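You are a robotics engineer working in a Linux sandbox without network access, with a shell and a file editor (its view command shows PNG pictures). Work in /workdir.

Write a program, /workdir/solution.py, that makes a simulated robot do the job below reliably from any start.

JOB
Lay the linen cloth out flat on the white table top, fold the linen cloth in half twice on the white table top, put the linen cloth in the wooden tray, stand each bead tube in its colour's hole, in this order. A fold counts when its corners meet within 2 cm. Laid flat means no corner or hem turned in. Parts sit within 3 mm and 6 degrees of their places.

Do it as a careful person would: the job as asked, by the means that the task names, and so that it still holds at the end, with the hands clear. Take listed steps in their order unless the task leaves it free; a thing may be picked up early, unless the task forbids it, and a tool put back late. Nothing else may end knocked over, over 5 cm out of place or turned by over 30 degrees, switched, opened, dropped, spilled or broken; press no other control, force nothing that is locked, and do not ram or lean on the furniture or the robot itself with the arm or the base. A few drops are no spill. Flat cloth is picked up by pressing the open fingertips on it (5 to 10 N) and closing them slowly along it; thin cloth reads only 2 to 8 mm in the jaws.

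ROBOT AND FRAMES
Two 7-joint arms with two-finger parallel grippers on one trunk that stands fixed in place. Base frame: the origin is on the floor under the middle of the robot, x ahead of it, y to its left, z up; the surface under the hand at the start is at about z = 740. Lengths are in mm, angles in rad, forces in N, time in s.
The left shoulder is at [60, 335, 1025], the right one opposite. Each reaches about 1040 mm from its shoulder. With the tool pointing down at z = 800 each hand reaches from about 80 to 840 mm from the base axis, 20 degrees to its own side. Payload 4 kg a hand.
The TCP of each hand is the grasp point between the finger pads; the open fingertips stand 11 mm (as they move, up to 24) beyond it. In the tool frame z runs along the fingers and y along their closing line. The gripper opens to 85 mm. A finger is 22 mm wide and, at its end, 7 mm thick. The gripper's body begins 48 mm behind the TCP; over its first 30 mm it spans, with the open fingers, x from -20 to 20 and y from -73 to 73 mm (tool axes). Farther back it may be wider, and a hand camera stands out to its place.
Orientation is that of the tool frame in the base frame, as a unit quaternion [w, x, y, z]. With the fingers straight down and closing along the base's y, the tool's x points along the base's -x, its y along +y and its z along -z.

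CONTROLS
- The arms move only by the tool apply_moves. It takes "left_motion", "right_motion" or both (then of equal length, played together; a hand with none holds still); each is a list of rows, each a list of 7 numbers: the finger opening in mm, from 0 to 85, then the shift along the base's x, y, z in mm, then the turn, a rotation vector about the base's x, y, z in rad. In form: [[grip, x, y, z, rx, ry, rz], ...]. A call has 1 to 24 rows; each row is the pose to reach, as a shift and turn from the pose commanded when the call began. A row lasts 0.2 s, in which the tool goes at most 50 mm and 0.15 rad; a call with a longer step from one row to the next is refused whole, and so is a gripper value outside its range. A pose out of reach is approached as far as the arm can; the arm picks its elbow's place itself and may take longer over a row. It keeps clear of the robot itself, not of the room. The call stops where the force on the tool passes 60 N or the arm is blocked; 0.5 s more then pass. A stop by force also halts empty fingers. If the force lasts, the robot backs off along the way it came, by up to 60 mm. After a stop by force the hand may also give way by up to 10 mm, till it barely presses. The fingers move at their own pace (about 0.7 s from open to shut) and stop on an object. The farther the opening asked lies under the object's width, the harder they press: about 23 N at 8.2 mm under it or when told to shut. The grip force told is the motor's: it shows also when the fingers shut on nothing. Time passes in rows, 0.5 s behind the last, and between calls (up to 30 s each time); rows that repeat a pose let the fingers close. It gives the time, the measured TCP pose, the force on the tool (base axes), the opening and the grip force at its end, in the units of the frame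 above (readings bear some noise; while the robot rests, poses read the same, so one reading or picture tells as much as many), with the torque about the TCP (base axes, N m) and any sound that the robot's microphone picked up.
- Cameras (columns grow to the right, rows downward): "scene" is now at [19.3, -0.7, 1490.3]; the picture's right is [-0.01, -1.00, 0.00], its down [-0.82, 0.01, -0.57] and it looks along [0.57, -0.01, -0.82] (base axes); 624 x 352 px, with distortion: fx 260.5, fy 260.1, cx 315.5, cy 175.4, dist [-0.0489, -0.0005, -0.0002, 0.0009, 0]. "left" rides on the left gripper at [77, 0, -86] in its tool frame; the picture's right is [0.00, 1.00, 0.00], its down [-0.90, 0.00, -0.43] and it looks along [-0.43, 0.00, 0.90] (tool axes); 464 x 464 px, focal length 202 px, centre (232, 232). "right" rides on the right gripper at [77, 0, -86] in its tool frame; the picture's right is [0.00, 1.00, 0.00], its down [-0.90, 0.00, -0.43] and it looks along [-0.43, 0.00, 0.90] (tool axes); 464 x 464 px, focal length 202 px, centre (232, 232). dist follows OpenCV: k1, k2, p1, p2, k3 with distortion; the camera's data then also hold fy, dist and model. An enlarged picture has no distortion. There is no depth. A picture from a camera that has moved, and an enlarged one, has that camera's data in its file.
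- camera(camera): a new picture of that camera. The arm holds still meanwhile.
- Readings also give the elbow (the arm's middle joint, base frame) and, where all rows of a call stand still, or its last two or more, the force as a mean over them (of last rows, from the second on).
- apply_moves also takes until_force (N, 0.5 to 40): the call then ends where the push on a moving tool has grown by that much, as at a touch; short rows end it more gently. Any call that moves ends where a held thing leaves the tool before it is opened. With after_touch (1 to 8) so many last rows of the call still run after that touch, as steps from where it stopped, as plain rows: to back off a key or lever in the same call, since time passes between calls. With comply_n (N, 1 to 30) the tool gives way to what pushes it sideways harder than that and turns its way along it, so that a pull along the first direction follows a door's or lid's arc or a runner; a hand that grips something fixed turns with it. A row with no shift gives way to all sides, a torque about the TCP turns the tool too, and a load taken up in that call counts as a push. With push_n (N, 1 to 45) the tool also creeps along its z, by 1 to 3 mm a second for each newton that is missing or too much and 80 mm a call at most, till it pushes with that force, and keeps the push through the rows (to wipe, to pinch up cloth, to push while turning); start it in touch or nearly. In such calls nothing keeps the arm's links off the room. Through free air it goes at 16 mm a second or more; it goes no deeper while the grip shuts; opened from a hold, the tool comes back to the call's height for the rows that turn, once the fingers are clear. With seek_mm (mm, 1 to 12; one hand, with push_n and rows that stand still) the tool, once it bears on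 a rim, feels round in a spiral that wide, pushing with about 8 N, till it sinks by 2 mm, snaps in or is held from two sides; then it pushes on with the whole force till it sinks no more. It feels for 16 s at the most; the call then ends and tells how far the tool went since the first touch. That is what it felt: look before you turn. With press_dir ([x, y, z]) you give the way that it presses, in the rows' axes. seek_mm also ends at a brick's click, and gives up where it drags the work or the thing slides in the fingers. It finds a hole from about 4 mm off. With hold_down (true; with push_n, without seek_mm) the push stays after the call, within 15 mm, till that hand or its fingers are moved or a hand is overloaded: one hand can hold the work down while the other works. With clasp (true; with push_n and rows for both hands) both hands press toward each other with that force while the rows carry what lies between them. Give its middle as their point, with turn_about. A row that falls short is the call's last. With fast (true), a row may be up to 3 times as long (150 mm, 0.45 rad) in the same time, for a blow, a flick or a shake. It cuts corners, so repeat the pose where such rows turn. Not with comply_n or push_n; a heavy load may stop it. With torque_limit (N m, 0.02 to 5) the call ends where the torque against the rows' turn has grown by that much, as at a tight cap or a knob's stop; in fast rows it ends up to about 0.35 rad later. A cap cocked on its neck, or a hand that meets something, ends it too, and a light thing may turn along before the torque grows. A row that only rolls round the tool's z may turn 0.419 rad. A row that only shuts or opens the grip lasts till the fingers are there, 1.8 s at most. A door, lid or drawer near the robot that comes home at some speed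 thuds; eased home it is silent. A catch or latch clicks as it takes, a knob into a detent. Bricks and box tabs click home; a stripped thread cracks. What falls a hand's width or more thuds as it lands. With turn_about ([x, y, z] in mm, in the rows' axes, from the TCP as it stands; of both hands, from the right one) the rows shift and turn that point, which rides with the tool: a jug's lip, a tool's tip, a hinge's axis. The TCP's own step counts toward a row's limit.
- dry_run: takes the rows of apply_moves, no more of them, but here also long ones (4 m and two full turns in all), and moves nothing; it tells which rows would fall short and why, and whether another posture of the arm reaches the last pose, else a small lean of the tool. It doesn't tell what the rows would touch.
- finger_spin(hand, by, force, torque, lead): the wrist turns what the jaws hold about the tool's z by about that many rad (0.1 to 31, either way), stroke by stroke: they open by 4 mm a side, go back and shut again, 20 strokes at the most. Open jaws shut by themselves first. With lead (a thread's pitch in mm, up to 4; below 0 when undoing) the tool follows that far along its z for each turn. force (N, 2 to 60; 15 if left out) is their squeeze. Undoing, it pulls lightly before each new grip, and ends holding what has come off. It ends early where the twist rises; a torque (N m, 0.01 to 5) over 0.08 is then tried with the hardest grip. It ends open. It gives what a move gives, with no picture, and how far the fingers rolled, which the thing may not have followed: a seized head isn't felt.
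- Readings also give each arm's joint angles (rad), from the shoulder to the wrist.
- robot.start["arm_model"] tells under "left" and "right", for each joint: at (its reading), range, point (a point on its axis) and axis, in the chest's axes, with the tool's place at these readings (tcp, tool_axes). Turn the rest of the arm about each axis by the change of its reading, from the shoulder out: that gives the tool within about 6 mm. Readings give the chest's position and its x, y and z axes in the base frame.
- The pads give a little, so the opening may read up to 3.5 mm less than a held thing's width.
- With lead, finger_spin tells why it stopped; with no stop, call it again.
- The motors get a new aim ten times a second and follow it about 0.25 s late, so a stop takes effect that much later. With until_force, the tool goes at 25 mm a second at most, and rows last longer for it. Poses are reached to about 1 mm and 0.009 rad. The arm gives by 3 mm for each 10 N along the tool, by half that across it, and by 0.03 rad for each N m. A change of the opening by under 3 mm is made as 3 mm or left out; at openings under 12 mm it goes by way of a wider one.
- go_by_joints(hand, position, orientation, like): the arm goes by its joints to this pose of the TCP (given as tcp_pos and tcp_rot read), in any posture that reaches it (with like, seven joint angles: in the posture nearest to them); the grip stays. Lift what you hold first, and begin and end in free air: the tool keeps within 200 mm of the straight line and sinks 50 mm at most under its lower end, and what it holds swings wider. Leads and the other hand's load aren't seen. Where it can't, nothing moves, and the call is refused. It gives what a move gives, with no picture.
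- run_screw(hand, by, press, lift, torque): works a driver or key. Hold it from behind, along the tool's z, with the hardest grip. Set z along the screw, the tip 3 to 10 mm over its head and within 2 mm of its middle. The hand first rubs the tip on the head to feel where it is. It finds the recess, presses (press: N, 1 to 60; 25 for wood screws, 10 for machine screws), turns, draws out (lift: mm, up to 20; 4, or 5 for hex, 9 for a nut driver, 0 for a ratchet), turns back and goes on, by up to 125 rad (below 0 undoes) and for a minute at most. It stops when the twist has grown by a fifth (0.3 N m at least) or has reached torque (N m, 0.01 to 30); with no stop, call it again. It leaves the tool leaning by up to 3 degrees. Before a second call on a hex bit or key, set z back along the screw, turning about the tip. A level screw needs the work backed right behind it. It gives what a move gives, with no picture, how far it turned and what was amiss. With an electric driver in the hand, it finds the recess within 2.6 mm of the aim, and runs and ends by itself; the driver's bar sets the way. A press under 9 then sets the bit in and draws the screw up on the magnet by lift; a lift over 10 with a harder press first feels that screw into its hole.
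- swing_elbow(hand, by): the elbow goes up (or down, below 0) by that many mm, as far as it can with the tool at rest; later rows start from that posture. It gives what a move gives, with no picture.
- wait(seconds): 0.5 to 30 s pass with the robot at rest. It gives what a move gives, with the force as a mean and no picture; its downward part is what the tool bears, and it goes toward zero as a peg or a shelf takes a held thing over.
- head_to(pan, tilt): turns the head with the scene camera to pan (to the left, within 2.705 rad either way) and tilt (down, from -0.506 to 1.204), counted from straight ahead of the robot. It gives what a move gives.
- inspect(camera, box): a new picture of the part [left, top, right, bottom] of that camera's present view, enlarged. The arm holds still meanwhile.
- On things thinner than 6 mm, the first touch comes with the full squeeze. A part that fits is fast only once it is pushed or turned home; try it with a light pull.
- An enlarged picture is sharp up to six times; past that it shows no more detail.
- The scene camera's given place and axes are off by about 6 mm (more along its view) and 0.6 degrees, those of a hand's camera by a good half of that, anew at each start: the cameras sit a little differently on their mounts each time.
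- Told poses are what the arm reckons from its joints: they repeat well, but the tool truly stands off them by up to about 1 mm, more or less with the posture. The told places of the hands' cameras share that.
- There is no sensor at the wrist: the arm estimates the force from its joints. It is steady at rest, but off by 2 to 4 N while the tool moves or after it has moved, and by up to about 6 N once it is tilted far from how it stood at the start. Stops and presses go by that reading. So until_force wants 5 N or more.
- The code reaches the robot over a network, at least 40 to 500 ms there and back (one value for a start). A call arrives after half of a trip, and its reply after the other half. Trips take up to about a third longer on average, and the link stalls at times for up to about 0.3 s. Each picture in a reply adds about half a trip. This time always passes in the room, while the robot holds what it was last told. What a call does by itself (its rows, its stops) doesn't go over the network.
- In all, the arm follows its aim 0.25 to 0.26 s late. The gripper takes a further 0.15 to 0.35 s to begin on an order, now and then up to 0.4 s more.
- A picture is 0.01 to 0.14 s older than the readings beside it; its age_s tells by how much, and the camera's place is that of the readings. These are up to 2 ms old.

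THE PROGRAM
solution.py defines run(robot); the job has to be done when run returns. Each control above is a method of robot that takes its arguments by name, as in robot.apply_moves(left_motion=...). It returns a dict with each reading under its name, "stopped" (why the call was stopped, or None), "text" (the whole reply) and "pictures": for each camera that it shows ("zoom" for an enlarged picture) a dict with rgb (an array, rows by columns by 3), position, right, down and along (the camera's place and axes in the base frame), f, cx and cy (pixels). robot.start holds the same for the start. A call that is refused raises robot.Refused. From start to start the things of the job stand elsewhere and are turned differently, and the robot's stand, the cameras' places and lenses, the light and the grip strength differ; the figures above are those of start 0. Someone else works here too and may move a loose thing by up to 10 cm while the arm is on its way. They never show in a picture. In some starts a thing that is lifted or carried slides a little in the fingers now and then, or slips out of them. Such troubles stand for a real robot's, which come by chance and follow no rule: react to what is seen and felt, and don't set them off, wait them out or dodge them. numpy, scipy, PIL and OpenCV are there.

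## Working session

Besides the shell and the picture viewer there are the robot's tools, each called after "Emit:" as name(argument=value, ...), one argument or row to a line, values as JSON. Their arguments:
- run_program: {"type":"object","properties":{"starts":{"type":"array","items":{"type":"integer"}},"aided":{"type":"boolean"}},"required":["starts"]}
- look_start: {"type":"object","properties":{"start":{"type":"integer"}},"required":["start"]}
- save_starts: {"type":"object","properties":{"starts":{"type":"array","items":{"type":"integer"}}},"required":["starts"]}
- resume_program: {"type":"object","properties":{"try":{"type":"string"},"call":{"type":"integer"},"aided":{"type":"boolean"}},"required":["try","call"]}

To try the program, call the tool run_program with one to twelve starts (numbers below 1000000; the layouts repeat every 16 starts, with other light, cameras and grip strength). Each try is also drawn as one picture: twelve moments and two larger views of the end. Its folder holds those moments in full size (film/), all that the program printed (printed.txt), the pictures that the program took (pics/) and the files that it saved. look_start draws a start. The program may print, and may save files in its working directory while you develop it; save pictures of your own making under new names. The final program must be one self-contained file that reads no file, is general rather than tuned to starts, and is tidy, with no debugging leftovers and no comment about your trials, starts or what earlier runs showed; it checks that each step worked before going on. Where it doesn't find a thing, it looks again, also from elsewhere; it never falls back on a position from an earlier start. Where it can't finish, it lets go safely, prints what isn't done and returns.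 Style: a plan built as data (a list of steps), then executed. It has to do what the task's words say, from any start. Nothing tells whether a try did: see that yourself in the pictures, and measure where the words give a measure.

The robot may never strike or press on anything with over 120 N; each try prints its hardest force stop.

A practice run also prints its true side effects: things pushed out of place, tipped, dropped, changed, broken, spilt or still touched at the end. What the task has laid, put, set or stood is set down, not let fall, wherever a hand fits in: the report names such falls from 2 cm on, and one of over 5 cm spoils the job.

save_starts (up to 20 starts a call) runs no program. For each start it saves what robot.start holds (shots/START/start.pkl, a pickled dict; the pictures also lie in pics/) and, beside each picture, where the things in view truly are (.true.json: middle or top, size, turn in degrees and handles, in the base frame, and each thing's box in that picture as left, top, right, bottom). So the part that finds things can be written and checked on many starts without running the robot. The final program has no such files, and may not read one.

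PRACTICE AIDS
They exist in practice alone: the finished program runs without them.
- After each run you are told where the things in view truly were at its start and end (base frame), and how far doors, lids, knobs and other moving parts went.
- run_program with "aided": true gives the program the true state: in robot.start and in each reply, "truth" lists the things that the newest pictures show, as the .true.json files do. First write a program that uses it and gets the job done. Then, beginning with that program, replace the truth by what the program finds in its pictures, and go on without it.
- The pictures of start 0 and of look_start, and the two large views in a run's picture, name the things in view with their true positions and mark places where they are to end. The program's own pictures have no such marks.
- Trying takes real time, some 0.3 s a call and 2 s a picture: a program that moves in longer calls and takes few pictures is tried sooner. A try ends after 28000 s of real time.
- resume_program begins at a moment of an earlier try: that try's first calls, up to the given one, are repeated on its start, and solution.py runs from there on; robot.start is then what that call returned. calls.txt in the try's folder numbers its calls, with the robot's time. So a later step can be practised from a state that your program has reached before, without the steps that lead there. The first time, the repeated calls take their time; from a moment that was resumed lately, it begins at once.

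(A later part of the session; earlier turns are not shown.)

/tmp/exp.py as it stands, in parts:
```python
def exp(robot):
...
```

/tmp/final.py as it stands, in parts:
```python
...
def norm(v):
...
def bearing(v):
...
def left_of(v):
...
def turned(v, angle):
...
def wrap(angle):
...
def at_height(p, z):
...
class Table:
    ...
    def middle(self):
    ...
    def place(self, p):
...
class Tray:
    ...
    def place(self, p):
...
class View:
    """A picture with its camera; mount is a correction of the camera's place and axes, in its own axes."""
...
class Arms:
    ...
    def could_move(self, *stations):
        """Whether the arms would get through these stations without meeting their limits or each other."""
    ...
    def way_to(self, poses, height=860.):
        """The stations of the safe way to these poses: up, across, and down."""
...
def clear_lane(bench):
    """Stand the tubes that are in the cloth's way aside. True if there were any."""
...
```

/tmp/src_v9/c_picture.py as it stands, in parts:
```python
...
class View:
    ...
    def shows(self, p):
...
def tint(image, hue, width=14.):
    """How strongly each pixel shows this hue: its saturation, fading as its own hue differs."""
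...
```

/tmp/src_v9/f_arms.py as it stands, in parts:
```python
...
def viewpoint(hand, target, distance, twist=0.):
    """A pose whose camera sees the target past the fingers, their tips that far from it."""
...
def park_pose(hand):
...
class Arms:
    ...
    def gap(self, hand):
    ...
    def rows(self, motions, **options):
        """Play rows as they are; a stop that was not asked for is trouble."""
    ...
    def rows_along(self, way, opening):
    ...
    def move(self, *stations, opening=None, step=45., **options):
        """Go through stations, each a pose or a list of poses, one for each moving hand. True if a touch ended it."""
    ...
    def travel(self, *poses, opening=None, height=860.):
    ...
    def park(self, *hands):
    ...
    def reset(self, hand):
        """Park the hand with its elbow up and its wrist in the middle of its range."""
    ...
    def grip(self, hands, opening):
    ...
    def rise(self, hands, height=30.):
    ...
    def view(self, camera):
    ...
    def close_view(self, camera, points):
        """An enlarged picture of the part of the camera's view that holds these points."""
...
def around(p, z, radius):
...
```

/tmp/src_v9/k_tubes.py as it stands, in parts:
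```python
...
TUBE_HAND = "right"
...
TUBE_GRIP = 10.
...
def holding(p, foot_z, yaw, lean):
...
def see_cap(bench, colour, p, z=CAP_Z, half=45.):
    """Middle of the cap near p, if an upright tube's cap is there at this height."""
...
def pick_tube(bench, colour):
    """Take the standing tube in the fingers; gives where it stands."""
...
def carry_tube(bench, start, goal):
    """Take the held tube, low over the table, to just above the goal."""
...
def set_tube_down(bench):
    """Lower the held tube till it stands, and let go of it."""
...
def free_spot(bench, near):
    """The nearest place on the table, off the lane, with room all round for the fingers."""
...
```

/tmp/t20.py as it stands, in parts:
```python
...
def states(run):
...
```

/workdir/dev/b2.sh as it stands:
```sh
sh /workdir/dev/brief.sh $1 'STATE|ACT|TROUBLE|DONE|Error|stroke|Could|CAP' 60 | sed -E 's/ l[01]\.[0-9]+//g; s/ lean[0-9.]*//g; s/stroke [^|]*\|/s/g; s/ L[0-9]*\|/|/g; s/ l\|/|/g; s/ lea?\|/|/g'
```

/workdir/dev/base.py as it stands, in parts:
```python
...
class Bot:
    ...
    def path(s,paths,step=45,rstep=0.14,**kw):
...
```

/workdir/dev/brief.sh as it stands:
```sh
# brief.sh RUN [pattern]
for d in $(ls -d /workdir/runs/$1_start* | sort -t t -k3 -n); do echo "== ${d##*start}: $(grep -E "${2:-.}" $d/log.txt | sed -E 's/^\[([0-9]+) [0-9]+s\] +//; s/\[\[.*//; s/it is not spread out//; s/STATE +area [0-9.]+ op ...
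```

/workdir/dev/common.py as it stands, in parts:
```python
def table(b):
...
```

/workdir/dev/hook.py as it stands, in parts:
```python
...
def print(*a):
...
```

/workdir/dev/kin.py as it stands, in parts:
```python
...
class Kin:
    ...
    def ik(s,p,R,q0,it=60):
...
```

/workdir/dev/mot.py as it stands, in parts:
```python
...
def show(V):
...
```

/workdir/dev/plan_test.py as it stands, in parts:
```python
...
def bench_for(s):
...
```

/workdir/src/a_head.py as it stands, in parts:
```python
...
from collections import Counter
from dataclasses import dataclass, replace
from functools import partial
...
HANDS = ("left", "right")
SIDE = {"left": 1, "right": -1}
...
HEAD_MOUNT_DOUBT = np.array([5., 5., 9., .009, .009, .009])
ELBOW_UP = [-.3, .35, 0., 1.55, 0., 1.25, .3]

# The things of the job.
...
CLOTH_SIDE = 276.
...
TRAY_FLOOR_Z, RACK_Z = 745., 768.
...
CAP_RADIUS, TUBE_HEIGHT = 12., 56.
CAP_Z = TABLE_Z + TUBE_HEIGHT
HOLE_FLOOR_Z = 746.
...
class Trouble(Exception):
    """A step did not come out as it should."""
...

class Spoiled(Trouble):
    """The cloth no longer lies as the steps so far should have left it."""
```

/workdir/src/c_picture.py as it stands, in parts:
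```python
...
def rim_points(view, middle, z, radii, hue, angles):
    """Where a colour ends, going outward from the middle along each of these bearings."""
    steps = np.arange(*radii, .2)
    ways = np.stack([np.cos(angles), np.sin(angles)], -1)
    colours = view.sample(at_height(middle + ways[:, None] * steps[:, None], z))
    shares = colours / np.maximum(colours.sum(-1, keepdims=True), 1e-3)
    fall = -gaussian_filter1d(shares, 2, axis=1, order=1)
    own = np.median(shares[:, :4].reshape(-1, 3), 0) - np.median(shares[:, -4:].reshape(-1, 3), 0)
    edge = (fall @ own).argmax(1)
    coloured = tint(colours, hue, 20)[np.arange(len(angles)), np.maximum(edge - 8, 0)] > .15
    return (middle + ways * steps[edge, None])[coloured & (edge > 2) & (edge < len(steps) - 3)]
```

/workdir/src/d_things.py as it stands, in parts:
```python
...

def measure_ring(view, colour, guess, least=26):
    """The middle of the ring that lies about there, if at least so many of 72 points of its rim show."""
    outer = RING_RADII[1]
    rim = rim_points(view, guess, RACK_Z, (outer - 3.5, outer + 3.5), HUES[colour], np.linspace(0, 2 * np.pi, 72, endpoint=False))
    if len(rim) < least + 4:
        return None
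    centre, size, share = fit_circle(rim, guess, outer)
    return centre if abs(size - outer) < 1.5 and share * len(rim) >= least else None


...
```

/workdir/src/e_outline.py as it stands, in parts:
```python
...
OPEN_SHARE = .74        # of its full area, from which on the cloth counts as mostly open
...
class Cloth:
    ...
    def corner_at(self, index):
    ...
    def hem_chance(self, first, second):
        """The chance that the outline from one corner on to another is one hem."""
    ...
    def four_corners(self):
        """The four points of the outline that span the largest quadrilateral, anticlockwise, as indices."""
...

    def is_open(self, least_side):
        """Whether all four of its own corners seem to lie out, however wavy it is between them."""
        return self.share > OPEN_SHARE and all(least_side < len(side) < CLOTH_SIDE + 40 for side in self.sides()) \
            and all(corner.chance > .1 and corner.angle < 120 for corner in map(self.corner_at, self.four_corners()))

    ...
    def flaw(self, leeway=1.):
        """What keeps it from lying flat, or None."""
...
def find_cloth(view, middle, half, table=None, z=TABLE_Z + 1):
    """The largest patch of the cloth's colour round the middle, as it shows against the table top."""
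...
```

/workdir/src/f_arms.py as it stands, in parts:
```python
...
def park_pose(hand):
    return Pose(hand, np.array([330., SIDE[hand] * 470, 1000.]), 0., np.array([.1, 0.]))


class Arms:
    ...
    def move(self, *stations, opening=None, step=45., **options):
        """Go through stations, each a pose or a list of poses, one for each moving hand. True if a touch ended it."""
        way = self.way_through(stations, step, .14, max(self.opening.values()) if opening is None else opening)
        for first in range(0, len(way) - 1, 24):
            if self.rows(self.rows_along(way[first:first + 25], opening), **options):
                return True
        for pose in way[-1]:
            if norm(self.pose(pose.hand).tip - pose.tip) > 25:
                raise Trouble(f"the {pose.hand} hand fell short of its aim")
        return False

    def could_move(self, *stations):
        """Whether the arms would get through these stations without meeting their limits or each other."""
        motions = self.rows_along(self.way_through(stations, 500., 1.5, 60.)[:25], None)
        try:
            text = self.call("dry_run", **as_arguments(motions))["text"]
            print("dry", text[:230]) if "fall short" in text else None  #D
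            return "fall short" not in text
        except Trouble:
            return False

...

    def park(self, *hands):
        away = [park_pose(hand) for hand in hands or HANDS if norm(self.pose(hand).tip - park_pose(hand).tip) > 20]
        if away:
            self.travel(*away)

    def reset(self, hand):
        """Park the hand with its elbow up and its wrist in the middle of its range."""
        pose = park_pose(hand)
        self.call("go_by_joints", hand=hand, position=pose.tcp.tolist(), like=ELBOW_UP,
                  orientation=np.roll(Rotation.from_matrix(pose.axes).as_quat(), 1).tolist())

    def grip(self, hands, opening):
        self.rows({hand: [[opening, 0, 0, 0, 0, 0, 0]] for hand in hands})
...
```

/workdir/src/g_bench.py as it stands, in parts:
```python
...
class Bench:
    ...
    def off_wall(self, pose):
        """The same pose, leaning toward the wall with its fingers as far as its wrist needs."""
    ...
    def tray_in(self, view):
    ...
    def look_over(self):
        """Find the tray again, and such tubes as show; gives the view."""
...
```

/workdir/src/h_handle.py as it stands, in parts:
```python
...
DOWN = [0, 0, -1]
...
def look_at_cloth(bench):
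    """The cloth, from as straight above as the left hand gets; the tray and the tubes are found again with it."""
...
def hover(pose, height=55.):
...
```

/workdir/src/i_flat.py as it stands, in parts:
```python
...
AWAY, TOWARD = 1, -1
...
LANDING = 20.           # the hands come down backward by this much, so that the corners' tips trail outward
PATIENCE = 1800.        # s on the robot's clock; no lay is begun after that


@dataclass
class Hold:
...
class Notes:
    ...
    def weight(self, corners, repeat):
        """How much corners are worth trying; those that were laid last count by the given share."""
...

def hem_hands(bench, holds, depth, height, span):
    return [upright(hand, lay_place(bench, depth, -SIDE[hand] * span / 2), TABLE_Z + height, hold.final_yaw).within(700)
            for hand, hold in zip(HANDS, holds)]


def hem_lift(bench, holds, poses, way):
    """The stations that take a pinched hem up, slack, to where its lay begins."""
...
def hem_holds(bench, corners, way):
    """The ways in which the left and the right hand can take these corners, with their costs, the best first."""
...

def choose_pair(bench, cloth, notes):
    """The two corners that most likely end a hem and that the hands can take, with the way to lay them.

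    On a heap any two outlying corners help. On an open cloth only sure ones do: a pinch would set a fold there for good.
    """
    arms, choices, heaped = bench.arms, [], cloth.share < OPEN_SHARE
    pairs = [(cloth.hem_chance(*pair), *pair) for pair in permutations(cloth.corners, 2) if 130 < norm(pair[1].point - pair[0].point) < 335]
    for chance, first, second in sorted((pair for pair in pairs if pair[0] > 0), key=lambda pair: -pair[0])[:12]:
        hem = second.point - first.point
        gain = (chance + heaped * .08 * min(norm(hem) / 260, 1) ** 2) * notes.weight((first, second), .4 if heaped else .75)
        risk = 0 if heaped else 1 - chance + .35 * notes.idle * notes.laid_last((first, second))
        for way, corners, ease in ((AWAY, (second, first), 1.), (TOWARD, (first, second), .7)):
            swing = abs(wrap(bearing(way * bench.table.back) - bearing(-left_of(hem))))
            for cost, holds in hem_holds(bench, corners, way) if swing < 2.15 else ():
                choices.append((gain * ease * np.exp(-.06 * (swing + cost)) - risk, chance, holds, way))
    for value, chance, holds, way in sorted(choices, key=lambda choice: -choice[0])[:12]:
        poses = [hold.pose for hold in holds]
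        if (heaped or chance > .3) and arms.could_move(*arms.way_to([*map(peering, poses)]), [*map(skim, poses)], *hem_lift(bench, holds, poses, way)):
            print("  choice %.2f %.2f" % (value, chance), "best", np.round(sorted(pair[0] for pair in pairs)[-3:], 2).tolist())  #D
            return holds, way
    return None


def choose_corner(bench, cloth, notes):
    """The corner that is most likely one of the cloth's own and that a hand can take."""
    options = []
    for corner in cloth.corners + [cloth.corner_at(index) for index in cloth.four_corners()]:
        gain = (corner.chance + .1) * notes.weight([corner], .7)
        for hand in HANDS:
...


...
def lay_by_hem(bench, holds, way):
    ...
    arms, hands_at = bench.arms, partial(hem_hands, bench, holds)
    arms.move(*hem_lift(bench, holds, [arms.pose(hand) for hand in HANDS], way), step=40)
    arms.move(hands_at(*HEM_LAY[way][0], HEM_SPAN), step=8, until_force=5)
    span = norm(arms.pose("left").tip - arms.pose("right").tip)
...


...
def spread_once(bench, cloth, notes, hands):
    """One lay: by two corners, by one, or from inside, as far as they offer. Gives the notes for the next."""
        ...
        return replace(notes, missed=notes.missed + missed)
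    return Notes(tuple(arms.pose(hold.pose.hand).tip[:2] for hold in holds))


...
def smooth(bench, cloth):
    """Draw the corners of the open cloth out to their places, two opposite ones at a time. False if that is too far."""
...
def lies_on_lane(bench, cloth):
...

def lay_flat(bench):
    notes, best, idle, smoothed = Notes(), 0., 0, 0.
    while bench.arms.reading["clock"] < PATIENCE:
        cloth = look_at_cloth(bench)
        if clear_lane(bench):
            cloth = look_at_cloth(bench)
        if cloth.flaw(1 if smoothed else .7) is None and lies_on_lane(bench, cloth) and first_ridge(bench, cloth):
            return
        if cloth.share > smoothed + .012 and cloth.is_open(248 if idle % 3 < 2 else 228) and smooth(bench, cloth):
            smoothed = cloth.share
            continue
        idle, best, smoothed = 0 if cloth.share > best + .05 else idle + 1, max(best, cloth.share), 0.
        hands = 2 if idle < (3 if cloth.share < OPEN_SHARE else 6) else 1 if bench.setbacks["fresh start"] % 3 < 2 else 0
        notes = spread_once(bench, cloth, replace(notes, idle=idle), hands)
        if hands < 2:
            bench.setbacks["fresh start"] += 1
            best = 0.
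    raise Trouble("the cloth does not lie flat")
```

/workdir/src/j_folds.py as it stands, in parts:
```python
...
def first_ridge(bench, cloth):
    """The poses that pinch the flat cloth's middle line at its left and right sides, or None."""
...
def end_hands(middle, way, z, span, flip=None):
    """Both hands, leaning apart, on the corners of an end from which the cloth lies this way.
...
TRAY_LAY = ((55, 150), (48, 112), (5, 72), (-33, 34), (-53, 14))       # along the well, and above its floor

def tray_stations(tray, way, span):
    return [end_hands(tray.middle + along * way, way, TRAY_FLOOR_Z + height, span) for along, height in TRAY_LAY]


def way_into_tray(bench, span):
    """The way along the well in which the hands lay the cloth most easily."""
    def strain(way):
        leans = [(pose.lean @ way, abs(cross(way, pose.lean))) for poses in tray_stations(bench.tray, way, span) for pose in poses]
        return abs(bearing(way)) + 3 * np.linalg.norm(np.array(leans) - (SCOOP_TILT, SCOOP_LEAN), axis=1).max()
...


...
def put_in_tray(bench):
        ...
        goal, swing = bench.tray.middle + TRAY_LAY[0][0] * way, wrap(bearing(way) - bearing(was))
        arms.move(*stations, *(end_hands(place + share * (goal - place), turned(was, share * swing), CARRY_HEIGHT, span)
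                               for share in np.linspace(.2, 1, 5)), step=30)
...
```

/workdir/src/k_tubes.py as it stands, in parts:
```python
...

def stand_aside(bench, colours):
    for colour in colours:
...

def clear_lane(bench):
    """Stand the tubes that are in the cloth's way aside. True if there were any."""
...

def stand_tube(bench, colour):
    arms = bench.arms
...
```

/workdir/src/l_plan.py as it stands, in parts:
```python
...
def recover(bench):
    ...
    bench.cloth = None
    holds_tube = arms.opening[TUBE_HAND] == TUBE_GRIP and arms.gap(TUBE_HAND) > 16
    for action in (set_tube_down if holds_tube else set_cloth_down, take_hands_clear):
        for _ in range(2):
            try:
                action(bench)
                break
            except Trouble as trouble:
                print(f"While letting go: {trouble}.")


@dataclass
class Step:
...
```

View /tmp/a.png

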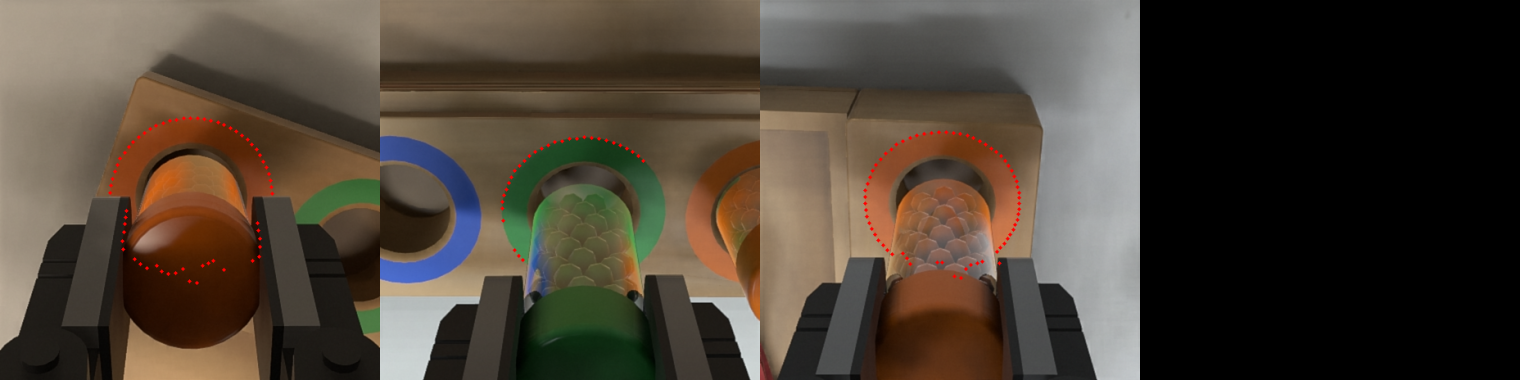

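```bash
cd /workdir; python3 - <<'E'
s=open('src/c_picture.py').read()
s=s.replace("tint(colours, hue, 20)","tint(colours, hue, 30)")
open('src/c_picture.py','w').write(s)

s=open('src/d_things.py').read()
s=s.replace('''def measure_ring(view, colour, guess, least=26):
    """The middle of the ring that lies about there, if at least so many of 72 points of its rim show."""''','''def measure_ring(view, colour, guess):
    """The middle of the ring that lies about there, if enough of its rim shows."""''').replace("if len(rim) < least + 4:","if len(rim) < 30:").replace("share * len(rim) >= least else","share * len(rim) >= 26 else")
open('src/d_things.py','w').write(s)

s=open('src/k_tubes.py').read()
i=s.index("def stand_aside"); j=s.index("def clear_lane")
s=s[:i]+'''def put_tube_aside(bench):
    """Stand the held tube on the nearest free place; gives that place."""
    here = bench.arms.pose(TUBE_HAND).tip[:2]
    spot = free_spot(bench, here)
    carry_tube(bench, here, spot)
    set_tube_down(bench)
    return spot


def stand_aside(bench, colours):
    for colour in colours:
        bench.arms.park("left")
        pick_tube(bench, colour)
        bench.tubes[colour] = put_tube_aside(bench)


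'''+s[j:]
i=s.index("def stand_tube")
s=s[:i]+'''def bring_over_hole(bench, colour, start):
    """Carry the held tube to its hole, wherever the tray has got to; gives the hole's middle."""
    arms = bench.arms
    for _ in range(4):
        hole = bench.tray.hole(colour)
        carry_tube(bench, start, hole)
        ring = measure_ring(arms.close_view(TUBE_HAND, around(hole, RACK_Z, 50)), colour, hole)
        print("ring", None if ring is None else ring - hole)  #D
        if ring is not None:
            return ring
        tray = bench.tray_in(arms.view(TUBE_HAND)) or bench.tray_in(arms.close_view("scene", around(hole, RACK_Z, 230)))
        if tray and norm(tray.hole(colour) - hole) < 3:
            return tray.hole(colour)
        bench.tray, start = tray or bench.tray, hole
    raise Trouble(f"the {colour} hole was not seen")


def sits_in_hole(bench, colour, hole):
    cap = see_cap(bench, colour, hole, HOLE_FLOOR_Z + TUBE_HEIGHT)
    if cap is not None and norm(cap - hole) < 3.5:
        bench.placed.add(colour)
    return colour in bench.placed


def stand_tube(bench, colour):
    arms = bench.arms
    bench.look_over()
    if bench.setbacks[colour, "let go"]:
        hole = bench.tray.hole(colour)
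        arms.travel(viewpoint(TUBE_HAND, at_height(hole, CAP_Z), 70), opening=60)
        if sits_in_hole(bench, colour, hole):
            return
    hole = bring_over_hole(bench, colour, pick_tube(bench, colour))
    now = arms.pose(TUBE_HAND)
    seated = holding(hole, HOLE_FLOOR_Z, now.yaw, norm(now.lean))
    bench.setbacks[colour, "let go"] += 1
    arms.move(*[hover(seated, RACK_Z - HOLE_FLOOR_Z + 6)] * 2)
    arms.move(hover(seated, -3), step=5, until_force=6)
    print("down", arms.pose(TUBE_HAND).tip - seated.tip)  #D
    if arms.pose(TUBE_HAND).tip[2] > seated.tip[2] + 12:
        arms.rows({TUBE_HAND: [[TUBE_GRIP, 0, 0, 0, 0, 0, 0]] * 3}, push_n=9, seek_mm=6, press_dir=DOWN, until_force=40)
        print("seek", arms.pose(TUBE_HAND).tip - seated.tip)  #D
    if arms.pose(TUBE_HAND).tip[2] > seated.tip[2] + 17:
        arms.rise([TUBE_HAND], 12)
        raise Trouble(f"the {colour} tube did not go into its hole")
    arms.grip([TUBE_HAND], 36)
    arms.rise([TUBE_HAND], 50)
    if not sits_in_hole(bench, colour, hole):
        raise Trouble(f"the {colour} tube does not sit in its hole")


'''
open('src/k_tubes.py','w').write(s)

s=open('src/l_plan.py').read()
old=s[s.index("    holds_tube = "):s.index("@dataclass")]
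s=s.replace(old,'''    holds_tube = arms.opening[TUBE_HAND] == TUBE_GRIP and arms.gap(TUBE_HAND) > 16
    for actions in ((put_tube_aside, set_tube_down) if holds_tube else (set_cloth_down,) * 2, (take_hands_clear,) * 2):
        for action in actions:
            try:
                action(bench)
                break
            except Trouble as trouble:
                print(f"While letting go: {trouble}.")


''')
open('src/l_plan.py','w').write(s)

s=open('src/a_head.py').read()
s=s.replace('''class Spoiled(''','''class Shortfall(Trouble):
    """A hand did not get where it was sent."""


class Spoiled(''')
open('src/a_head.py','w').write(s)

s=open('src/f_arms.py').read()
s=s.replace("np.array([330., SIDE[hand] * 470, 1000.]), 0., np.array([.1, 0.]))","np.array([480., SIDE[hand] * 470, 1000.]), 0., np.zeros(2))")
old=s[s.index("        for first in range(0, len(way) - 1, 24):\n            if self.rows"):s.index("    def could_move")]
s=s.replace(old,'''        for part in (way[first:first + 25] for first in range(0, len(way) - 1, 24)):
            if self.rows(self.rows_along(part, opening), **options):
                return True
            for pose in part[-1]:
                if norm(self.pose(pose.hand).tip - pose.tip) > 25:
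                    raise Shortfall(f"the {pose.hand} hand fell short of its aim")
        return False

''')
old=s[s.index("    def park(self"):s.index("    def reset(self")]
s=s.replace(old,'''    def park(self, *hands):
        """Take the hands out of the way, and undo what their arms' postures have drifted."""
        away = [park_pose(hand) for hand in hands or HANDS if norm(self.pose(hand).tip - park_pose(hand).tip) > 20]
        if away:
            self.travel(*away)
        for pose in away:
            if np.any(np.abs(np.subtract(self.reading[pose.hand + "_joint angles"], ELBOW_UP)) > POSTURE_LEEWAY):
                print("POSTURE", pose.hand, self.reading[pose.hand + "_joint angles"])  #D
                with suppress(Trouble):
                    self.reset(pose.hand)

''')
open('src/f_arms.py','w').write(s)

s=open('src/a_head.py').read()
s=s.replace("from dataclasses import","from contextlib import suppress\nfrom dataclasses import")
s=s.replace("1.25, .3]\n","1.25, .3]                   # joint angles of a parked arm\nPOSTURE_LEEWAY = [1., .8, 1., 1., 1.2, 1., 2.]\n")
open('src/a_head.py','w').write(s)

s=open('src/j_folds.py').read()
old=s[s.index("def tray_stations"):s.index("def way_into_tray")]
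s=s.replace(old,'''def carrying_hands(bench, middle, way, z, span):
    return [bench.off_wall(pose) for pose in end_hands(middle, way, z, span)]


def tray_stations(bench, way, span):
    return [carrying_hands(bench, bench.tray.middle + along * way, way, TRAY_FLOOR_Z + height, span) for along, height in TRAY_LAY]


''').replace("tray_stations(bench.tray,","tray_stations(bench,").replace("*(end_hands(place + share * (goal - place), turned(was","*(carrying_hands(bench, place + share * (goal - place), turned(was")
open('src/j_folds.py','w').write(s)

s=open('src/i_flat.py').read()
s=s.replace('''    arms.move(*hem_lift(bench, holds, [arms.pose(hand) for hand in HANDS], way), step=40)
''','''    lift = hem_lift(bench, holds, [arms.pose(hand) for hand in HANDS], way)
    try:
        arms.move(*lift, step=40)
    except Shortfall:
        arms.move(lift[-1], step=40)
''')
open('src/i_flat.py','w').write(s)
E
python3 /tmp/t29.py | grep None; python3 - <<'E'
import sys; sys.path.insert(0,'/workdir/dev')
from ik import *
for h in HANDS:
    P=park_pose(h); print(K[h].ik(P.tcp,P.axes,np.array(ELBOW_UP)))
E
```

```text
068_start54/d183 orange None 62 41 20.5 [-0.6  0.3]
068_start54/d186 orange None 63 40 20.5 [-0.3 -1.5]
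068_start54/d189 orange None 61 41 20.6 [-0.4  1.7]
068_start59/d212 green None 53 53 20.4 [-0.1  0.1]
068_start59/d215 green None 54 54 20.4 [-0.3  0.1]
068_start59/d241 green None 53 53 20.4 [-0.2  1. ]
068_start62/d179 orange None 67 60 20.5 [0.2 2.1]
068_start62/d183 orange None 66 61 20.5 [0.6 1.3]
068_start62/d187 orange None 67 57 20.5 [0.2 2.3]
(array([-0.3,  0.3,  0. ,  1.5, -0. ,  1.3,  0.3]), np.float64(4.476394494221714e-06))
(array([-0.3,  0.3,  0. ,  1.5, -0. ,  1.3,  0.3]), np.float64(4.484202879929835e-06))
```

```bash
cd /workdir; cat /tmp/t20.py /tmp/t23.py; sh dev/b2.sh 068 | cut -c1-1500
```

```text
import sys; sys.path.insert(0,'/workdir/dev')
from plan_test import *
from view import corners
import re
def states(run):
    for d in sorted(glob.glob(f'/workdir/runs/{run}_start*')):
        s=int(d.split('start')[-1]); 
        for f in sorted(glob.glob(d+'/d*look_at_cloth.pkl')):
            p=load(f); C=corners(p)
            if C is None or p['camera']!='left': continue
            yield s,f,p,C
if __name__=='__main__':
  ims=[]
  for s,f,p,C in states(sys.argv[1]):
    t=tru(p,'linen cloth')[0]
    if t['lies_open']<.72: continue
    b=bench_for(s%16); v=View(p,p['camera'],p['mount']); c=find_cloth(v,C[:,:2].mean(0),300)
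    cs=[c.corner_at(i) for i in c.four_corners()]; P=np.array([k.point for k in cs])
    d=[int(np.linalg.norm(C[:,:2]-k.point,axis=1).min()) for k in cs]
    far=np.linalg.norm(square_for(b,P)-P,axis=1).max()
    print(s,f[-21:-18],'%.2f'%c.share,'d',d,'len',[len(x) for x in c.sides()],'ch',[round(k.chance,2) for k in cs],'a',[int(k.angle) for k in cs],'far',int(far),'open',int(c.is_open(248)),int(c.is_open(228)),'FLAT' if not c.flaw() else '')
    if not c.is_open(248) or far>75:
        im,pl=v.from_above(c.middle,200,741,1.7); im=np.clip(im[::-1,::-1,::-1]*200,0,255).astype(np.uint8).copy()
        for i,k in enumerate(C):
            u=(200-(k[:2]-c.middle))/1.7; cv2.circle(im,(int(u[1]),int(u[0])),3,(0,255,0),-1); cv2.putText(im,str(i),(int(u[1])+4,int(u[0])),0,.4,(0,150,0),1)
        cv2.putText(im,'%d %s %.2f'%(s,f[-21:-18],c.share),(2,14),0,.5,(255,0,0),1); ims.append(im)
  mont(ims[:32],8,'/tmp/a.png',236,236); mont(ims[32:64],8,'/tmp/b.png',236,236)
import pickle,re,numpy as np,collections
D=pickle.load(open('/tmp/seq.pkl','rb'))
T=collections.defaultdict(list)
for run,s,seq in D:
    prev=None; acts=[]
    for e in seq:
        if e['kind']=='A': acts.append(e['x']); continue
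        if prev is not None and acts and not any(a.startswith(('TROUBLE','Could','tent')) for a in acts) and prev['share']>.6:
            a=[a for a in acts if not a.startswith('STEP')]
            if a:
                a=a[0]; kind='stroke' if a.startswith('stroke') else a.split()[1]
                held=[int(x) for x in re.findall(r'c(\d)@',a)]
                if kind in('away','toward','stroke') and e['share']>.6:
                  for k in range(4):
                    was='ok' if prev['d'][k]<11 else 'small' if prev['d'][k]<50 else 'big'
                    if was!='ok': was+='U' if prev['C'][k,2]<2 else 'T'
                    T[(kind,'held' if k in held else 'free',was)].append((e['d'][k]>=11, e['C'][k,2]<2))
        prev=e; acts=[]
for k in sorted(T):
    A=np.array(T[k]); print(k,len(A),'bad after %.2f'%A[:,0].mean(),'of them under %d'%(A[:,0]&A[:,1]).sum())
== 48: -> 0.34  |away l c3@2 a89 r c2@7 a71|-> 0.59  |toward l c3@2 a86 r c0@2 a88|TROUBLE the left hand fell short of its aim|-> 0.24  |away l c0@48 a105 r c3@2 a74|-> 0.56  |toward l c2@2 a77 r c3@1 a85|-> 0.91  |toward l c3@2 a61 r c0@1 a88|-> 0.87  |toward l c2@3 a70 r c3@3 a72|-> 0.74  |away l c2@1 a95 r c1@40 a138|-> 0.95  |away l c1@1 a109 r c0@1 a94|-> 0.88  |away l c1@3 a93 r c0@0 a90|-> 0.91  |toward l c1@1 a95 r c2@1 a90|-> 0.85  |kite l c0@4 a83|-> 0.39  |away l c1@50 a81 r c0@16 a23|-> 0.4  |away l c1@43 a85 r c0@3 a56|-> 0.41  |away l c1@34 a60 r c0@2 a46|-> 0.41  |kite l c2@18 a145|-> 0.31  |away l c0@1 a51 r c2@2 a49|-> 0.5  |toward l c1@21 a137 r c2@10 a82|-> 0.87  |toward l c2@0 a74 r c3@2 a104|-> 0.81  |toward l c2@2 a79 r c3@2 a101|-> 0.76  |kite l c0@2 a66|-> 0.46  |shake left [224.7 193.5]|-> 0.22  |toward l c3@1 a93 r c0@77 a96|-> 0.51  |away l c0@1 a83 r c1@73 a97|TROUBLE what was held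 has left the fingers|-> 0.3  |away l c2@1 a88 r c0@1 a35|-> 0.39  |away l c2@1 a89 r c0@3 a66|CAP|
== 49: -> 0.31  |-> 0.31  |away l c0@35 a85 r c3@1 a92|-> 0.63  |away l c3@1 a88 r c2@2 a87|TROUBLE the left hand fell short of its aim|-> 0.27  |away l c3@1 a71 r c1@1 a89|-> 0.49  |toward l c0@1 a79 r c1@61 a90|-> 0.66  |kite l c3@0 a82|-> 0.41  |away l c3@4 a52 r c1@96 a111|-> 0.57  |toward l c3@1 a50 r c0@0 a97|-> 0.64  |away l c1@23 a111 r c0@3 a30|-> 0.87  |toward l c2@1 a78 r c3@3 a88|-> 0.84  |ss-> 0.93  |away l c0@1 a86 r c3@1 a80|-> 0.89  |ss-> 0.94  |ss-> 0.96 FLAT |-> 0.5  |-> 0.48  |-> 0.24  |-> 0.24  |-> 0.25  |
== 50: -> 0.27  |away l c3@2 a96 r c2@25 a122|-> 0.72  |away l c2@3 a79 r c1@2 a91|-> 0.85  |away l c1@2 a61 r c0@3 a89|-> 0.91  |ssCould not lay the cloth flat: the left hand fell short of it|-> 1.0 FLAT |Could not fold the cloth in half: the ridge did not run alon|-> 0.84  |away l c1@2 a80 r c0@2 a86|-> 0.85  |toward l c2@1 a89 r c3@2 a94|-> 0.92  |sss-> 0.94  |away l c1@2 a76 r c0@2 a87|-> 0.89  |ssCould not lay the cloth flat: a move was stopped: stopped in|-> 0.96 FLAT |Could not fold the cloth in half: the ridge did not run alon|-> 0.77  |away l c1@3 a80 r c0@1 a87|-> 0.89  |ss-> 0.94  |ss-> 0.98 FLAT |-> 0.52  |-> 0.48  |-> 0.28  |Could not fold the cloth in half again: the fold is not trim|-> 0.28  |away l c1@1 a93 r c2@124 a96|-> 0.28  |away l c1@1 a103 r c2@1 a110|-> 0.27  |away l c1@2 a84 r c2@2 a98|-> 0.26  |kite l c0@85 a88|-> 0.29  |away l c0@1 a98 r c2@75 a48|-> 0.3  |away l c1@2 a100 r c3@38 a116|-> 0.44  |toward l c0@1 a87 r c3@67 a80|-> 0.46  |away l c0@3 a87 r c1@2 a87|-> 0.82  |away l c1@19 a99 r c2@1 a90|TROUBLE the left hand fell short of its aim|-> 0.82  |away l c1@18 a100 r c2@1 a90|TROUBLE the left hand fell short of its aim|->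 0.82  |away l c1@19 a99 r c2@1 a91|TROUBLE the left hand fell short of its aim|CAP|
== 52: -> 0.23  |kite l c2@1 a82|-> 0.25  |away l c0@56 a100 r c2@9 a82|-> 0.38  |toward l c0@40 a106 r c1@0 a87|-> 0.42  |away l c2@2 a98 r c1@3 a36|TROUBLE what was held has left the fingers|-> 0.38  |away l c0@40 a78 r c2@7 a36|-> 0.46  |kite l c1@0 a86|-> 0.52  |away l c3@3 a86 r c2@103 a100|-> 0.6  |away l c0@1 a92 r c3@3 a60|-> 0.92  |ss-> 0.97 FLAT |ss-> 0.96 FLAT |-> 0.51  |-> 0.49  |Could not fold the cloth in half again: the left hand fell s|-> 0.48  |-> 0.49  |Could not fold the cloth in half again: the left hand fell s|-> 0.47  |-> 0.5  |Could not fold the cloth in half again: the left hand fell s|-> 0.46  |-> 0.5  |Could not fold the cloth in half again: the left hand fell s|-> 0.48  |-> 0.5  |Could not fold the cloth in half again: the left hand fell s|-> 0.49  |-> 0.5  |Could not fold the cloth in half again: the left hand fell s|-> 0.49  |-> 0.5  |Could not fold the cloth in half again: the left hand fell s|-> 0.48  |Could not fold the cloth in half again: the fold is not trim|
== 53: -> 0.26  |toward l c0@0 a66 r c2@3 a91|-> 0.45  |away l c0@0 a92 r c3@1 a92|-> 0.91  |toward l c1@2 a88 r c2@4 a88|-> 0.87  |away l c3@26 a93 r c2@4 a99|-> 0.89  |away l c2@4 a86 r c1@4 a80|-> 0.87  |sss-> 0.89  |away l c1@4 a72 r c0@4 a88|-> 0.94  |ss-> 0.99 FLAT |-> 0.51  |-> 0.48  |-> 0.26  |-> 0.25  |Could not put the cloth in the tray: a move was stopped: sto|-> 0.19  |Could not put the cloth in the tray: the fold is not trim.|-> 0.19  |away l c0@119 a96 r c1@26 a94|TROUBLE the left hand fell short of its aim|-> 0.16  |kite l c0@24 a102|-> 0.25  |away l c1@9 a82 r c0@20 a98|-> 0.29  |away l c2@20 a75 r c0@21 a78|-> 0.32  |away l c2@78 a108 r c0@14 a2|-> 0.61  |toward l c3@4 a97 r c0@3 a84|TROUBLE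 the pinch came up empty|-> 0.57  |toward l c3@4 a81 r c0@3 a53|-> 0.68  |away l c3@4 a110 r c2@1 a83|-> 0.8  |toward l c0@3 a89 r c1@12 a103|-> 0.9  |away l c0@1 a93 r c3@15 a104|-> 0.85  |toward l c0@2 a94 r c1@14 a88|CAP|
== 54: -> 0.23  |kite l c3@37 a88|-> 0.39  |away l c3@35 a71 r c2@69 a98|-> 0.69  |toward l c0@3 a90 r c1@1 a92|-> 0.92  |away l c2@1 a92 r c1@3 a77|-> 0.94  |ss-> 0.98 FLAT |-> 0.52  |-> 0.5  |-> 0.25  |-> 0.24  |-> 0.22  |Could not stand the orange tube in its hole: the orange hole|Could not stand the orange tube in its hole: there is no roo|Could not stand the orange tube in its hole: there is no roo|Could not stand the orange tube in its hole: there is no roo|Could not stand the orange tube in its hole: there is no roo|
== 58: -> 0.29  |toward l c0@37 a91 r c2@51 a91|-> 0.44  |away l c0@12 a122 r c3@1 a93|-> 0.81  |toward l c1@3 a92 r c2@4 a87|-> 0.91  |ss-> 0.94  |ss-> 0.98 FLAT |-> 0.49  |-> 0.48  |-> 0.27  |-> 0.26  |-> 0.23  |
== 59: -> 0.24  |toward l c0@13 a58 r c3@91 a126|-> 0.15  |kite l c2@2 a98|-> 0.3  |away l c2@7 a67 r c3@1 a90|-> 0.39  |toward l c0@1 a86 r c3@2 a85|-> 0.9  |ss-> 0.94  |ss-> 0.94 FLAT |-> 0.51  |-> 0.49  |-> 0.25  |-> 0.23  |-> 0.23  |Could not stand the green tube in its hole: the green hole w|Could not stand the green tube in its hole: the green hole w|Could not stand the green tube in its hole: the green hole w|
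== 60: -> 0.28  |toward l c0@2 a88 r c2@2 a91|-> 0.38  |away l c3@27 a84 r c2@1 a63|-> 0.54  |away l c0@2 a93 r c3@19 a89|TROUBLE the left hand fell short of its aim|-> 0.24  |away l c3@43 a120 r c1@23 a76|-> 0.28  |toward l c2@1 a72 r c1@18 a93|-> 0.48  |kite l c0@22 a90|-> 0.37  |away l c0@0 a93 r c2@33 a143|-> 0.44  |toward l c0@11 a86 r c1@10 a99|-> 0.4  |away l c2@24 a79 r c1@2 a53|-> 0.86  |away l c3@2 a79 r c0@1 a93|-> 0.85  |ss-> 0.89  |ss-> 0.91  |ss-> 0.91  |away l c0@0 a88 r c1@2 a88|-> 0.83  |away l c3@16 a93 r c0@2 a88|-> 0.74  |kite l c2@33 a83|-> 0.35  |away l c2@30 a57 r c3@55 a120|-> 0.4  |away l c3@29 a126 r c0@23 a76|-> 0.56  |toward l c1@2 a89 r c0@1 a44|-> 0.64  |away l c1@2 a101 r c2@26 a73|-> 0.83  |away l c0@1 a85 r c1@7 a55|-> 0.86  |away l c1@2 a78 r c2@2 a90|TROUBLE a move was stopped: stopped in row 1 (left hand): th|-> 0.8  |away l c0@4 a75 r c2@110 a103|-> 0.63  |shake left [148.3 158.3]|-> 0.28  |away l c0@113 a97 r c3@70 a87|-> 0.42  |toward l c1@2 a103 r c2@2 a82|-> 0.46  |toward l c1@1 a99 r c2@1 a84|CAP|
== 61: -> 0.24  |-> 0.24  |away l c3@26 a65 r c2@3 a86|-> 0.57  |toward l c0@45 a86 r c1@2 a90|TROUBLE what was held has left the fingers|-> 0.4  |away l c3@102 a100 r c1@8 a97|-> 0.62  |away l c0@110 a87 r c1@21 a90|-> 0.56  |away l c0@102 a97 r c1@15 a113|-> 0.54  |away l c0@103 a94 r c1@11 a149|-> 0.48  |kite l c2@2 a81|-> 0.36  |away l c2@1 a36 r c0@41 a106|-> 0.58  |toward l c1@4 a52 r c0@2 a89|-> 0.86  |toward l c1@8 a87 r c0@4 a57|-> 0.83  |toward l c1@6 a82 r c0@2 a67|-> 0.83  |away l c3@43 a117 r c0@5 a32|-> 0.82  |ss-> 0.88  |toward l c1@2 a62 r c0@0 a86|-> 0.81  |away l c3@39 a118 r c0@1 a49|-> 0.8  |away l c0@8 a15 r c1@7 a88|-> 0.76  |ss-> 0.75  |kite l c2@2 a84|-> 0.43  |away l c2@11 a26 r c3@120 a146|-> 0.54  |toward l c1@11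 a84 r c0@2 a43|-> 0.75  |away l c2@2 a49 r c3@28 a93|-> 0.8  |toward l c1@13 a91 r c0@2 a81|-> 0.77  |away l c3@21 a93 r c0@2 a68|CAP|
== 62: -> 0.24  |kite l c3@1 a89|-> 0.37  |away l c0@87 a97 r c3@13 a109|-> 0.62  |away l c3@3 a82 r c2@2 a87|-> 0.74  |away l c2@1 a92 r c1@4 a95|-> 0.93  |ss-> 0.97 FLAT |-> 0.52  |-> 0.5  |-> 0.26  |-> 0.27  |-> 0.25  |Could not stand the orange tube in its hole: the orange hole|
== 63: -> 0.28  |away l c3@1 a90 r c2@78 a90|-> 0.66  |toward l c3@2 a99 r c0@1 a90|-> 0.83  |kite l c2@1 a101|-> 0.35  |away l c1@90 a158 r c2@4 a29|-> 0.44  |toward l c0@5 a88 r c1@1 a93|-> 0.41  |kite l c3@50 a89|-> 0.34  |away l c0@66 a53 r c2@5 a144|-> 0.42  |toward l c0@4 a35 r c1@1 a76|-> 0.79  |away l c2@1 a59 r c1@5 a85|-> 0.87  |ss-> 0.96  |ss-> 0.96 FLAT |-> 0.5  |-> 0.48  |Could not fold the cloth in half again: the left hand fell s|-> 0.48  |Could not fold the cloth in half again: the left hand fell s|-> 0.48  |Could not fold the cloth in half again: the left hand fell s|-> 0.48  |Could not fold the cloth in half again: the left hand fell s|-> 0.48  |Could not fold the cloth in half again: the left hand fell s|-> 0.48  |Could not fold the cloth in half again: the left hand fell s|-> 0.48  |Could not fold the cloth in half again: the left hand fell s|-> 0.48  |Could not fold the cloth in half again: the left hand fell s|
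```

```bash
cd /workdir; python3 - <<'E'
s=open('src/i_flat.py').read()
old=s[s.index("@dataclass\nclass Notes"):s.index("def hem_hands")]
s=s.replace(old,'''@dataclass
class Notes:
    """Where the last lay let go of the cloth, how often in a row by those corners, and where pinches have failed since."""
    laid: tuple = ()
    times: int = 0
    missed: tuple = ()

    def repeats(self, corners):
        return self.times * all(any(norm(corner.point - p) < 55 for p in self.laid) for corner in corners)

    def misses(self, corners):
        return sum(norm(corner.point - p) < 30 for corner in corners for p in self.missed)


''')
old=s[s.index("def choose_pair"):s.index("def choose_corner")]
s=s.replace(old,'''def lay_worth(cloth, notes, pair, chance, way, effort):
    """How much it promises to lay the cloth this way by these corners, which end one hem with this chance.

    On a heap any two outlying corners help. On an open cloth a lay away from the robot is best, since the table's edge
    turns out the corners that trail; a lay toward it at least brings the corners in the hands to where they trail next.
    """
    repeats, misses = notes.repeats(pair), notes.misses(pair)
    if cloth.share < OPEN_SHARE:
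        gain = chance + .08 * min(norm(pair[1].point - pair[0].point) / 260, 1) ** 2
        return gain * .45 ** misses * (.4 if repeats else 1) * (1 if way == AWAY else .7) * np.exp(-.06 * effort)
    gain = 1.3 * chance - .15 * repeats if way == AWAY else .3 + .3 * chance - .4 * repeats
    return gain - .3 * misses - .04 * effort


def choose_pair(bench, cloth, notes):
    """The two corners that promise most among those that the hands can take, with the way to lay them."""
    arms, choices, heaped = bench.arms, [], cloth.share < OPEN_SHARE
    pairs = [(cloth.hem_chance(*pair), pair) for pair in permutations(cloth.corners, 2)]
    pairs = [(chance, pair) for chance, pair in pairs if chance > (0 if heaped else .3)]
    if not heaped:
        four = [cloth.corner_at(index) for index in cloth.four_corners()]
        sides = [(cloth.hem_chance(*pair), pair) for pair in zip(four, four[1:] + four[:1])]
        pairs += [(chance, pair) for chance, pair in sides if chance <= .3 and max(corner.chance for corner in pair) > .5]
    pairs = [(chance, pair) for chance, pair in pairs if 130 < norm(pair[1].point - pair[0].point) < 335]
    for chance, pair in sorted(pairs, key=lambda option: -option[0])[:12]:
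        for way in (AWAY, TOWARD):
            swing = abs(wrap(bearing(way * bench.table.back) - bearing(-left_of(pair[1].point - pair[0].point))))
            for cost, holds in hem_holds(bench, pair[::-way], way) if swing < 2.15 else ():
                choices.append((lay_worth(cloth, notes, pair, chance, way, swing + cost), holds, way))
    for worth, holds, way in sorted(choices, key=lambda choice: -choice[0])[:12 if heaped else 24]:
        poses = [hold.pose for hold in holds]
        if arms.could_move(*arms.way_to([*map(peering, poses)]), [*map(skim, poses)], *hem_lift(bench, holds, poses, way)):
            print("  choice %.2f" % worth, "best", np.round(sorted(pair[0] for pair in pairs)[-3:], 2).tolist())  #D
            return holds, way
    return None


''').replace("for worth, holds, way in sorted(choices","for _worth, holds, way in sorted(choices").replace('% worth,','% _worth,').replace("for _worth,","for _,").replace('% _worth,','% _,')
s=s.replace("gain = (corner.chance + .1) * notes.weight([corner], .7)","gain = (corner.chance + .1) * .45 ** notes.misses([corner]) * (.7 if notes.repeats([corner]) else 1)")
s=s.replace("    return Notes(tuple(arms.pose(hold.pose.hand).tip[:2] for hold in holds))","    return Notes(tuple(arms.pose(hold.pose.hand).tip[:2] for hold in holds), 1 + notes.repeats([hold.corner for hold in holds]))")
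old=s[s.index("def lay_flat"):]
s=s.replace(old,'''def lay_flat(bench):
    notes, best, idle, smoothed = Notes(), 0., 0, 0.
    while (clock := bench.arms.reading["clock"]) < PATIENCE:
        cloth = look_at_cloth(bench)
        if clear_lane(bench):
            cloth = look_at_cloth(bench)
        leeway = np.interp(clock, (PATIENCE / 3, PATIENCE), (1, 1.4)) if smoothed else .7
        if cloth.flaw(leeway) is None and lies_on_lane(bench, cloth) and first_ridge(bench, cloth):
            return
        if cloth.share > smoothed + .012 and (cloth.is_open() or idle % 3 == 2 and cloth.share > .86) and smooth(bench, cloth):
            smoothed = cloth.share
            continue
        idle, best, smoothed = 0 if cloth.share > best + .05 else idle + 1, max(best, cloth.share), 0.
        hands = 2 if idle < (3 if best < OPEN_SHARE else 9) else 1 if bench.setbacks["fresh start"] % 3 < 2 else 0
        notes = spread_once(bench, cloth, notes, hands)
        if hands < 2:
            bench.setbacks["fresh start"] += 1
            best = 0.
    raise Trouble("the cloth does not lie flat")


''')
s=s.replace("PATIENCE = 1800. ","PATIENCE = 3000. ")
open('src/i_flat.py','w').write(s)
s=open('src/e_outline.py').read()
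s=s.replace("def is_open(self, least_side):","def is_open(self):").replace("all(least_side < len(side) < CLOTH_SIDE + 40 for","all(-28 < len(side) - CLOTH_SIDE < 40 for")
open('src/e_outline.py','w').write(s)
E
cat > /tmp/t30.py <<'E'
import sys; sys.path.insert(0,'/tmp')
from t20 import *
L.print=lambda *a:None
for s,f,p,C in states('068'):
    t=tru(p,'linen cloth')[0]
    if t['lies_open']<.74 or s not in (48,53,60,61): continue
    b=bench_for(s%16); b.tubes={}; v=View(p,p['camera'],p['mount']); c=find_cloth(v,C[:,:2].mean(0),300)
    b.arms.could_move=lambda *a:True; b.arms.way_to=lambda *a:[]
    cs=[c.corner_at(i) for i in c.four_corners()]; P=np.array([k.point for k in cs]); pl=b.table.place(P); m=pl.mean(0)
    nm=lambda q:('F' if b.table.place(q)[1]>m[1] else 'N')+('R' if b.table.place(q)[0]>m[0] else 'L')
    d={nm(k.point):int(np.linalg.norm(C[:,:2]-k.point,axis=1).min()) for k in cs}
    t0=time.time(); r=choose_pair(b,c,Notes())
    print(s,f[-21:-18],'%.2f'%c.share,{k:v for k,v in d.items() if v>9},c.is_open(),r and ([nm(h.corner.point)+'%d'%np.linalg.norm(C[:,:2]-h.corner.point,axis=1).min() for h in r[0]],r[1]),'%.1fs'%(time.time()-t0))
E
python3 /tmp/t30.py
```

```text
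48 100 0.90 {'FL': 26} False (['FR2', 'NR2'], 1) 0.8s
48 121 0.86 {'FR': 26} False (['NL3', 'NR0'], -1) 0.5s
48 141 0.73 {'NR': 21, 'FL': 26} False (['NL1', 'FL40'], 1) 1.2s
48 158 0.94 {} False (['FR1', 'NR1'], 1) 0.5s
48 175 0.87 {} False (['FL2', 'FR0'], 1) 0.6s
48 192 0.91 {} False (['FL1', 'FR5'], 1) 0.5s
48 212 0.84 {} False (['NL2', 'FL4'], 1) 0.2s
48 326 0.87 {'NL': 22} False (['FR1', 'NR0'], 1) 0.5s
48 346 0.81 {} False (['NL2', 'NR2'], -1) 0.4s
48 363 0.76 {} False (['NL1', 'NR4'], -1) 0.5s
53 064 0.90 {'FR': 26} False (['FR26', 'NR4'], 1) 0.5s
53 081 0.87 {'FR': 26} False (['FR26', 'NR4'], 1) 0.5s
53 100 0.89 {'FL': 30} False (['FL30', 'FR4'], 1) 0.5s
53 117 0.87 {'NL': 23} False (['FL3', 'FR6'], 1) 0.5s
53 133 0.88 {'NL': 22} False (['FL1', 'FR4'], 1) 0.5s
53 150 0.94 {} True (['FL2', 'FR3'], 1) 0.5s
53 162 0.99 {} True (['FL1', 'FR3'], 1) 0.5s
53 374 0.79 {'NR': 12} False (['NL3', 'NR12'], -1) 0.5s
53 391 0.90 {'NR': 16, 'FL': 14} False (['NL1', 'FL15'], 1) 0.3s
53 408 0.85 {'NR': 28, 'FR': 16, 'NL': 14} False (['FL2', 'FR12'], 1) 0.6s
60 182 0.85 {'FR': 25, 'FL': 15} False (['FR1', 'NR0'], 1) 0.2s
60 199 0.85 {} True (['FL5', 'FR1'], 1) 0.2s
60 211 0.88 {} True (['FL2', 'FR1'], 1) 0.3s
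60 223 0.90 {} True (['FL2', 'FR0'], 1) 0.2s
60 235 0.90 {} False (['FR1', 'NR2'], 1) 0.4s
60 252 0.83 {'NL': 15} False (['NL15', 'FL2'], 1) 0.2s
60 269 0.74 {'NR': 25, 'FL': 19, 'NL': 33} False (['FL19', 'FR1'], 1) 0.2s
60 357 0.83 {'NR': 20} False (['NL1', 'FL8'], 1) 0.2s
60 374 0.84 {} False (['FR2', 'NR2'], 1) 0.2s
60 389 0.79 {} False (['FL4', 'FR5'], 1) 0.4s
61 203 0.85 {'FR': 27} False (['NL9', 'NR5'], -1) 0.3s
61 220 0.83 {'FR': 28} False (['NL6', 'NR2'], -1) 0.4s
61 237 0.82 {'FR': 43} False (['NL9', 'NR5'], -1) 0.5s
61 254 0.82 {'FL': 37} False (['FR2', 'NR1'], 1) 0.3s
61 266 0.88 {'FL': 34} False (['FR0', 'NR2'], 1) 0.5s
61 286 0.80 {'FR': 39} False (['NL7', 'NR1'], -1) 0.3s
61 303 0.79 {'FL': 33} False (['FR8', 'NR7'], 1) 0.4s
61 320 0.75 {'NL': 25} False (['FL6', 'FR8'], 1) 0.5s
61 332 0.74 {'NL': 26} False (['FL4', 'FR9'], 1) 0.8s
61 382 0.74 {'FR': 28, 'NL': 15} False (['FL2', 'FR28'], 1) 0.9s
61 399 0.80 {'FR': 25, 'FL': 17, 'NL': 12} False (['FR25', 'NR2'], 1) 0.5s
61 416 0.77 {'FR': 21, 'FL': 15, 'NL': 19} False (['FR21', 'NR2'], 1) 0.5s
```

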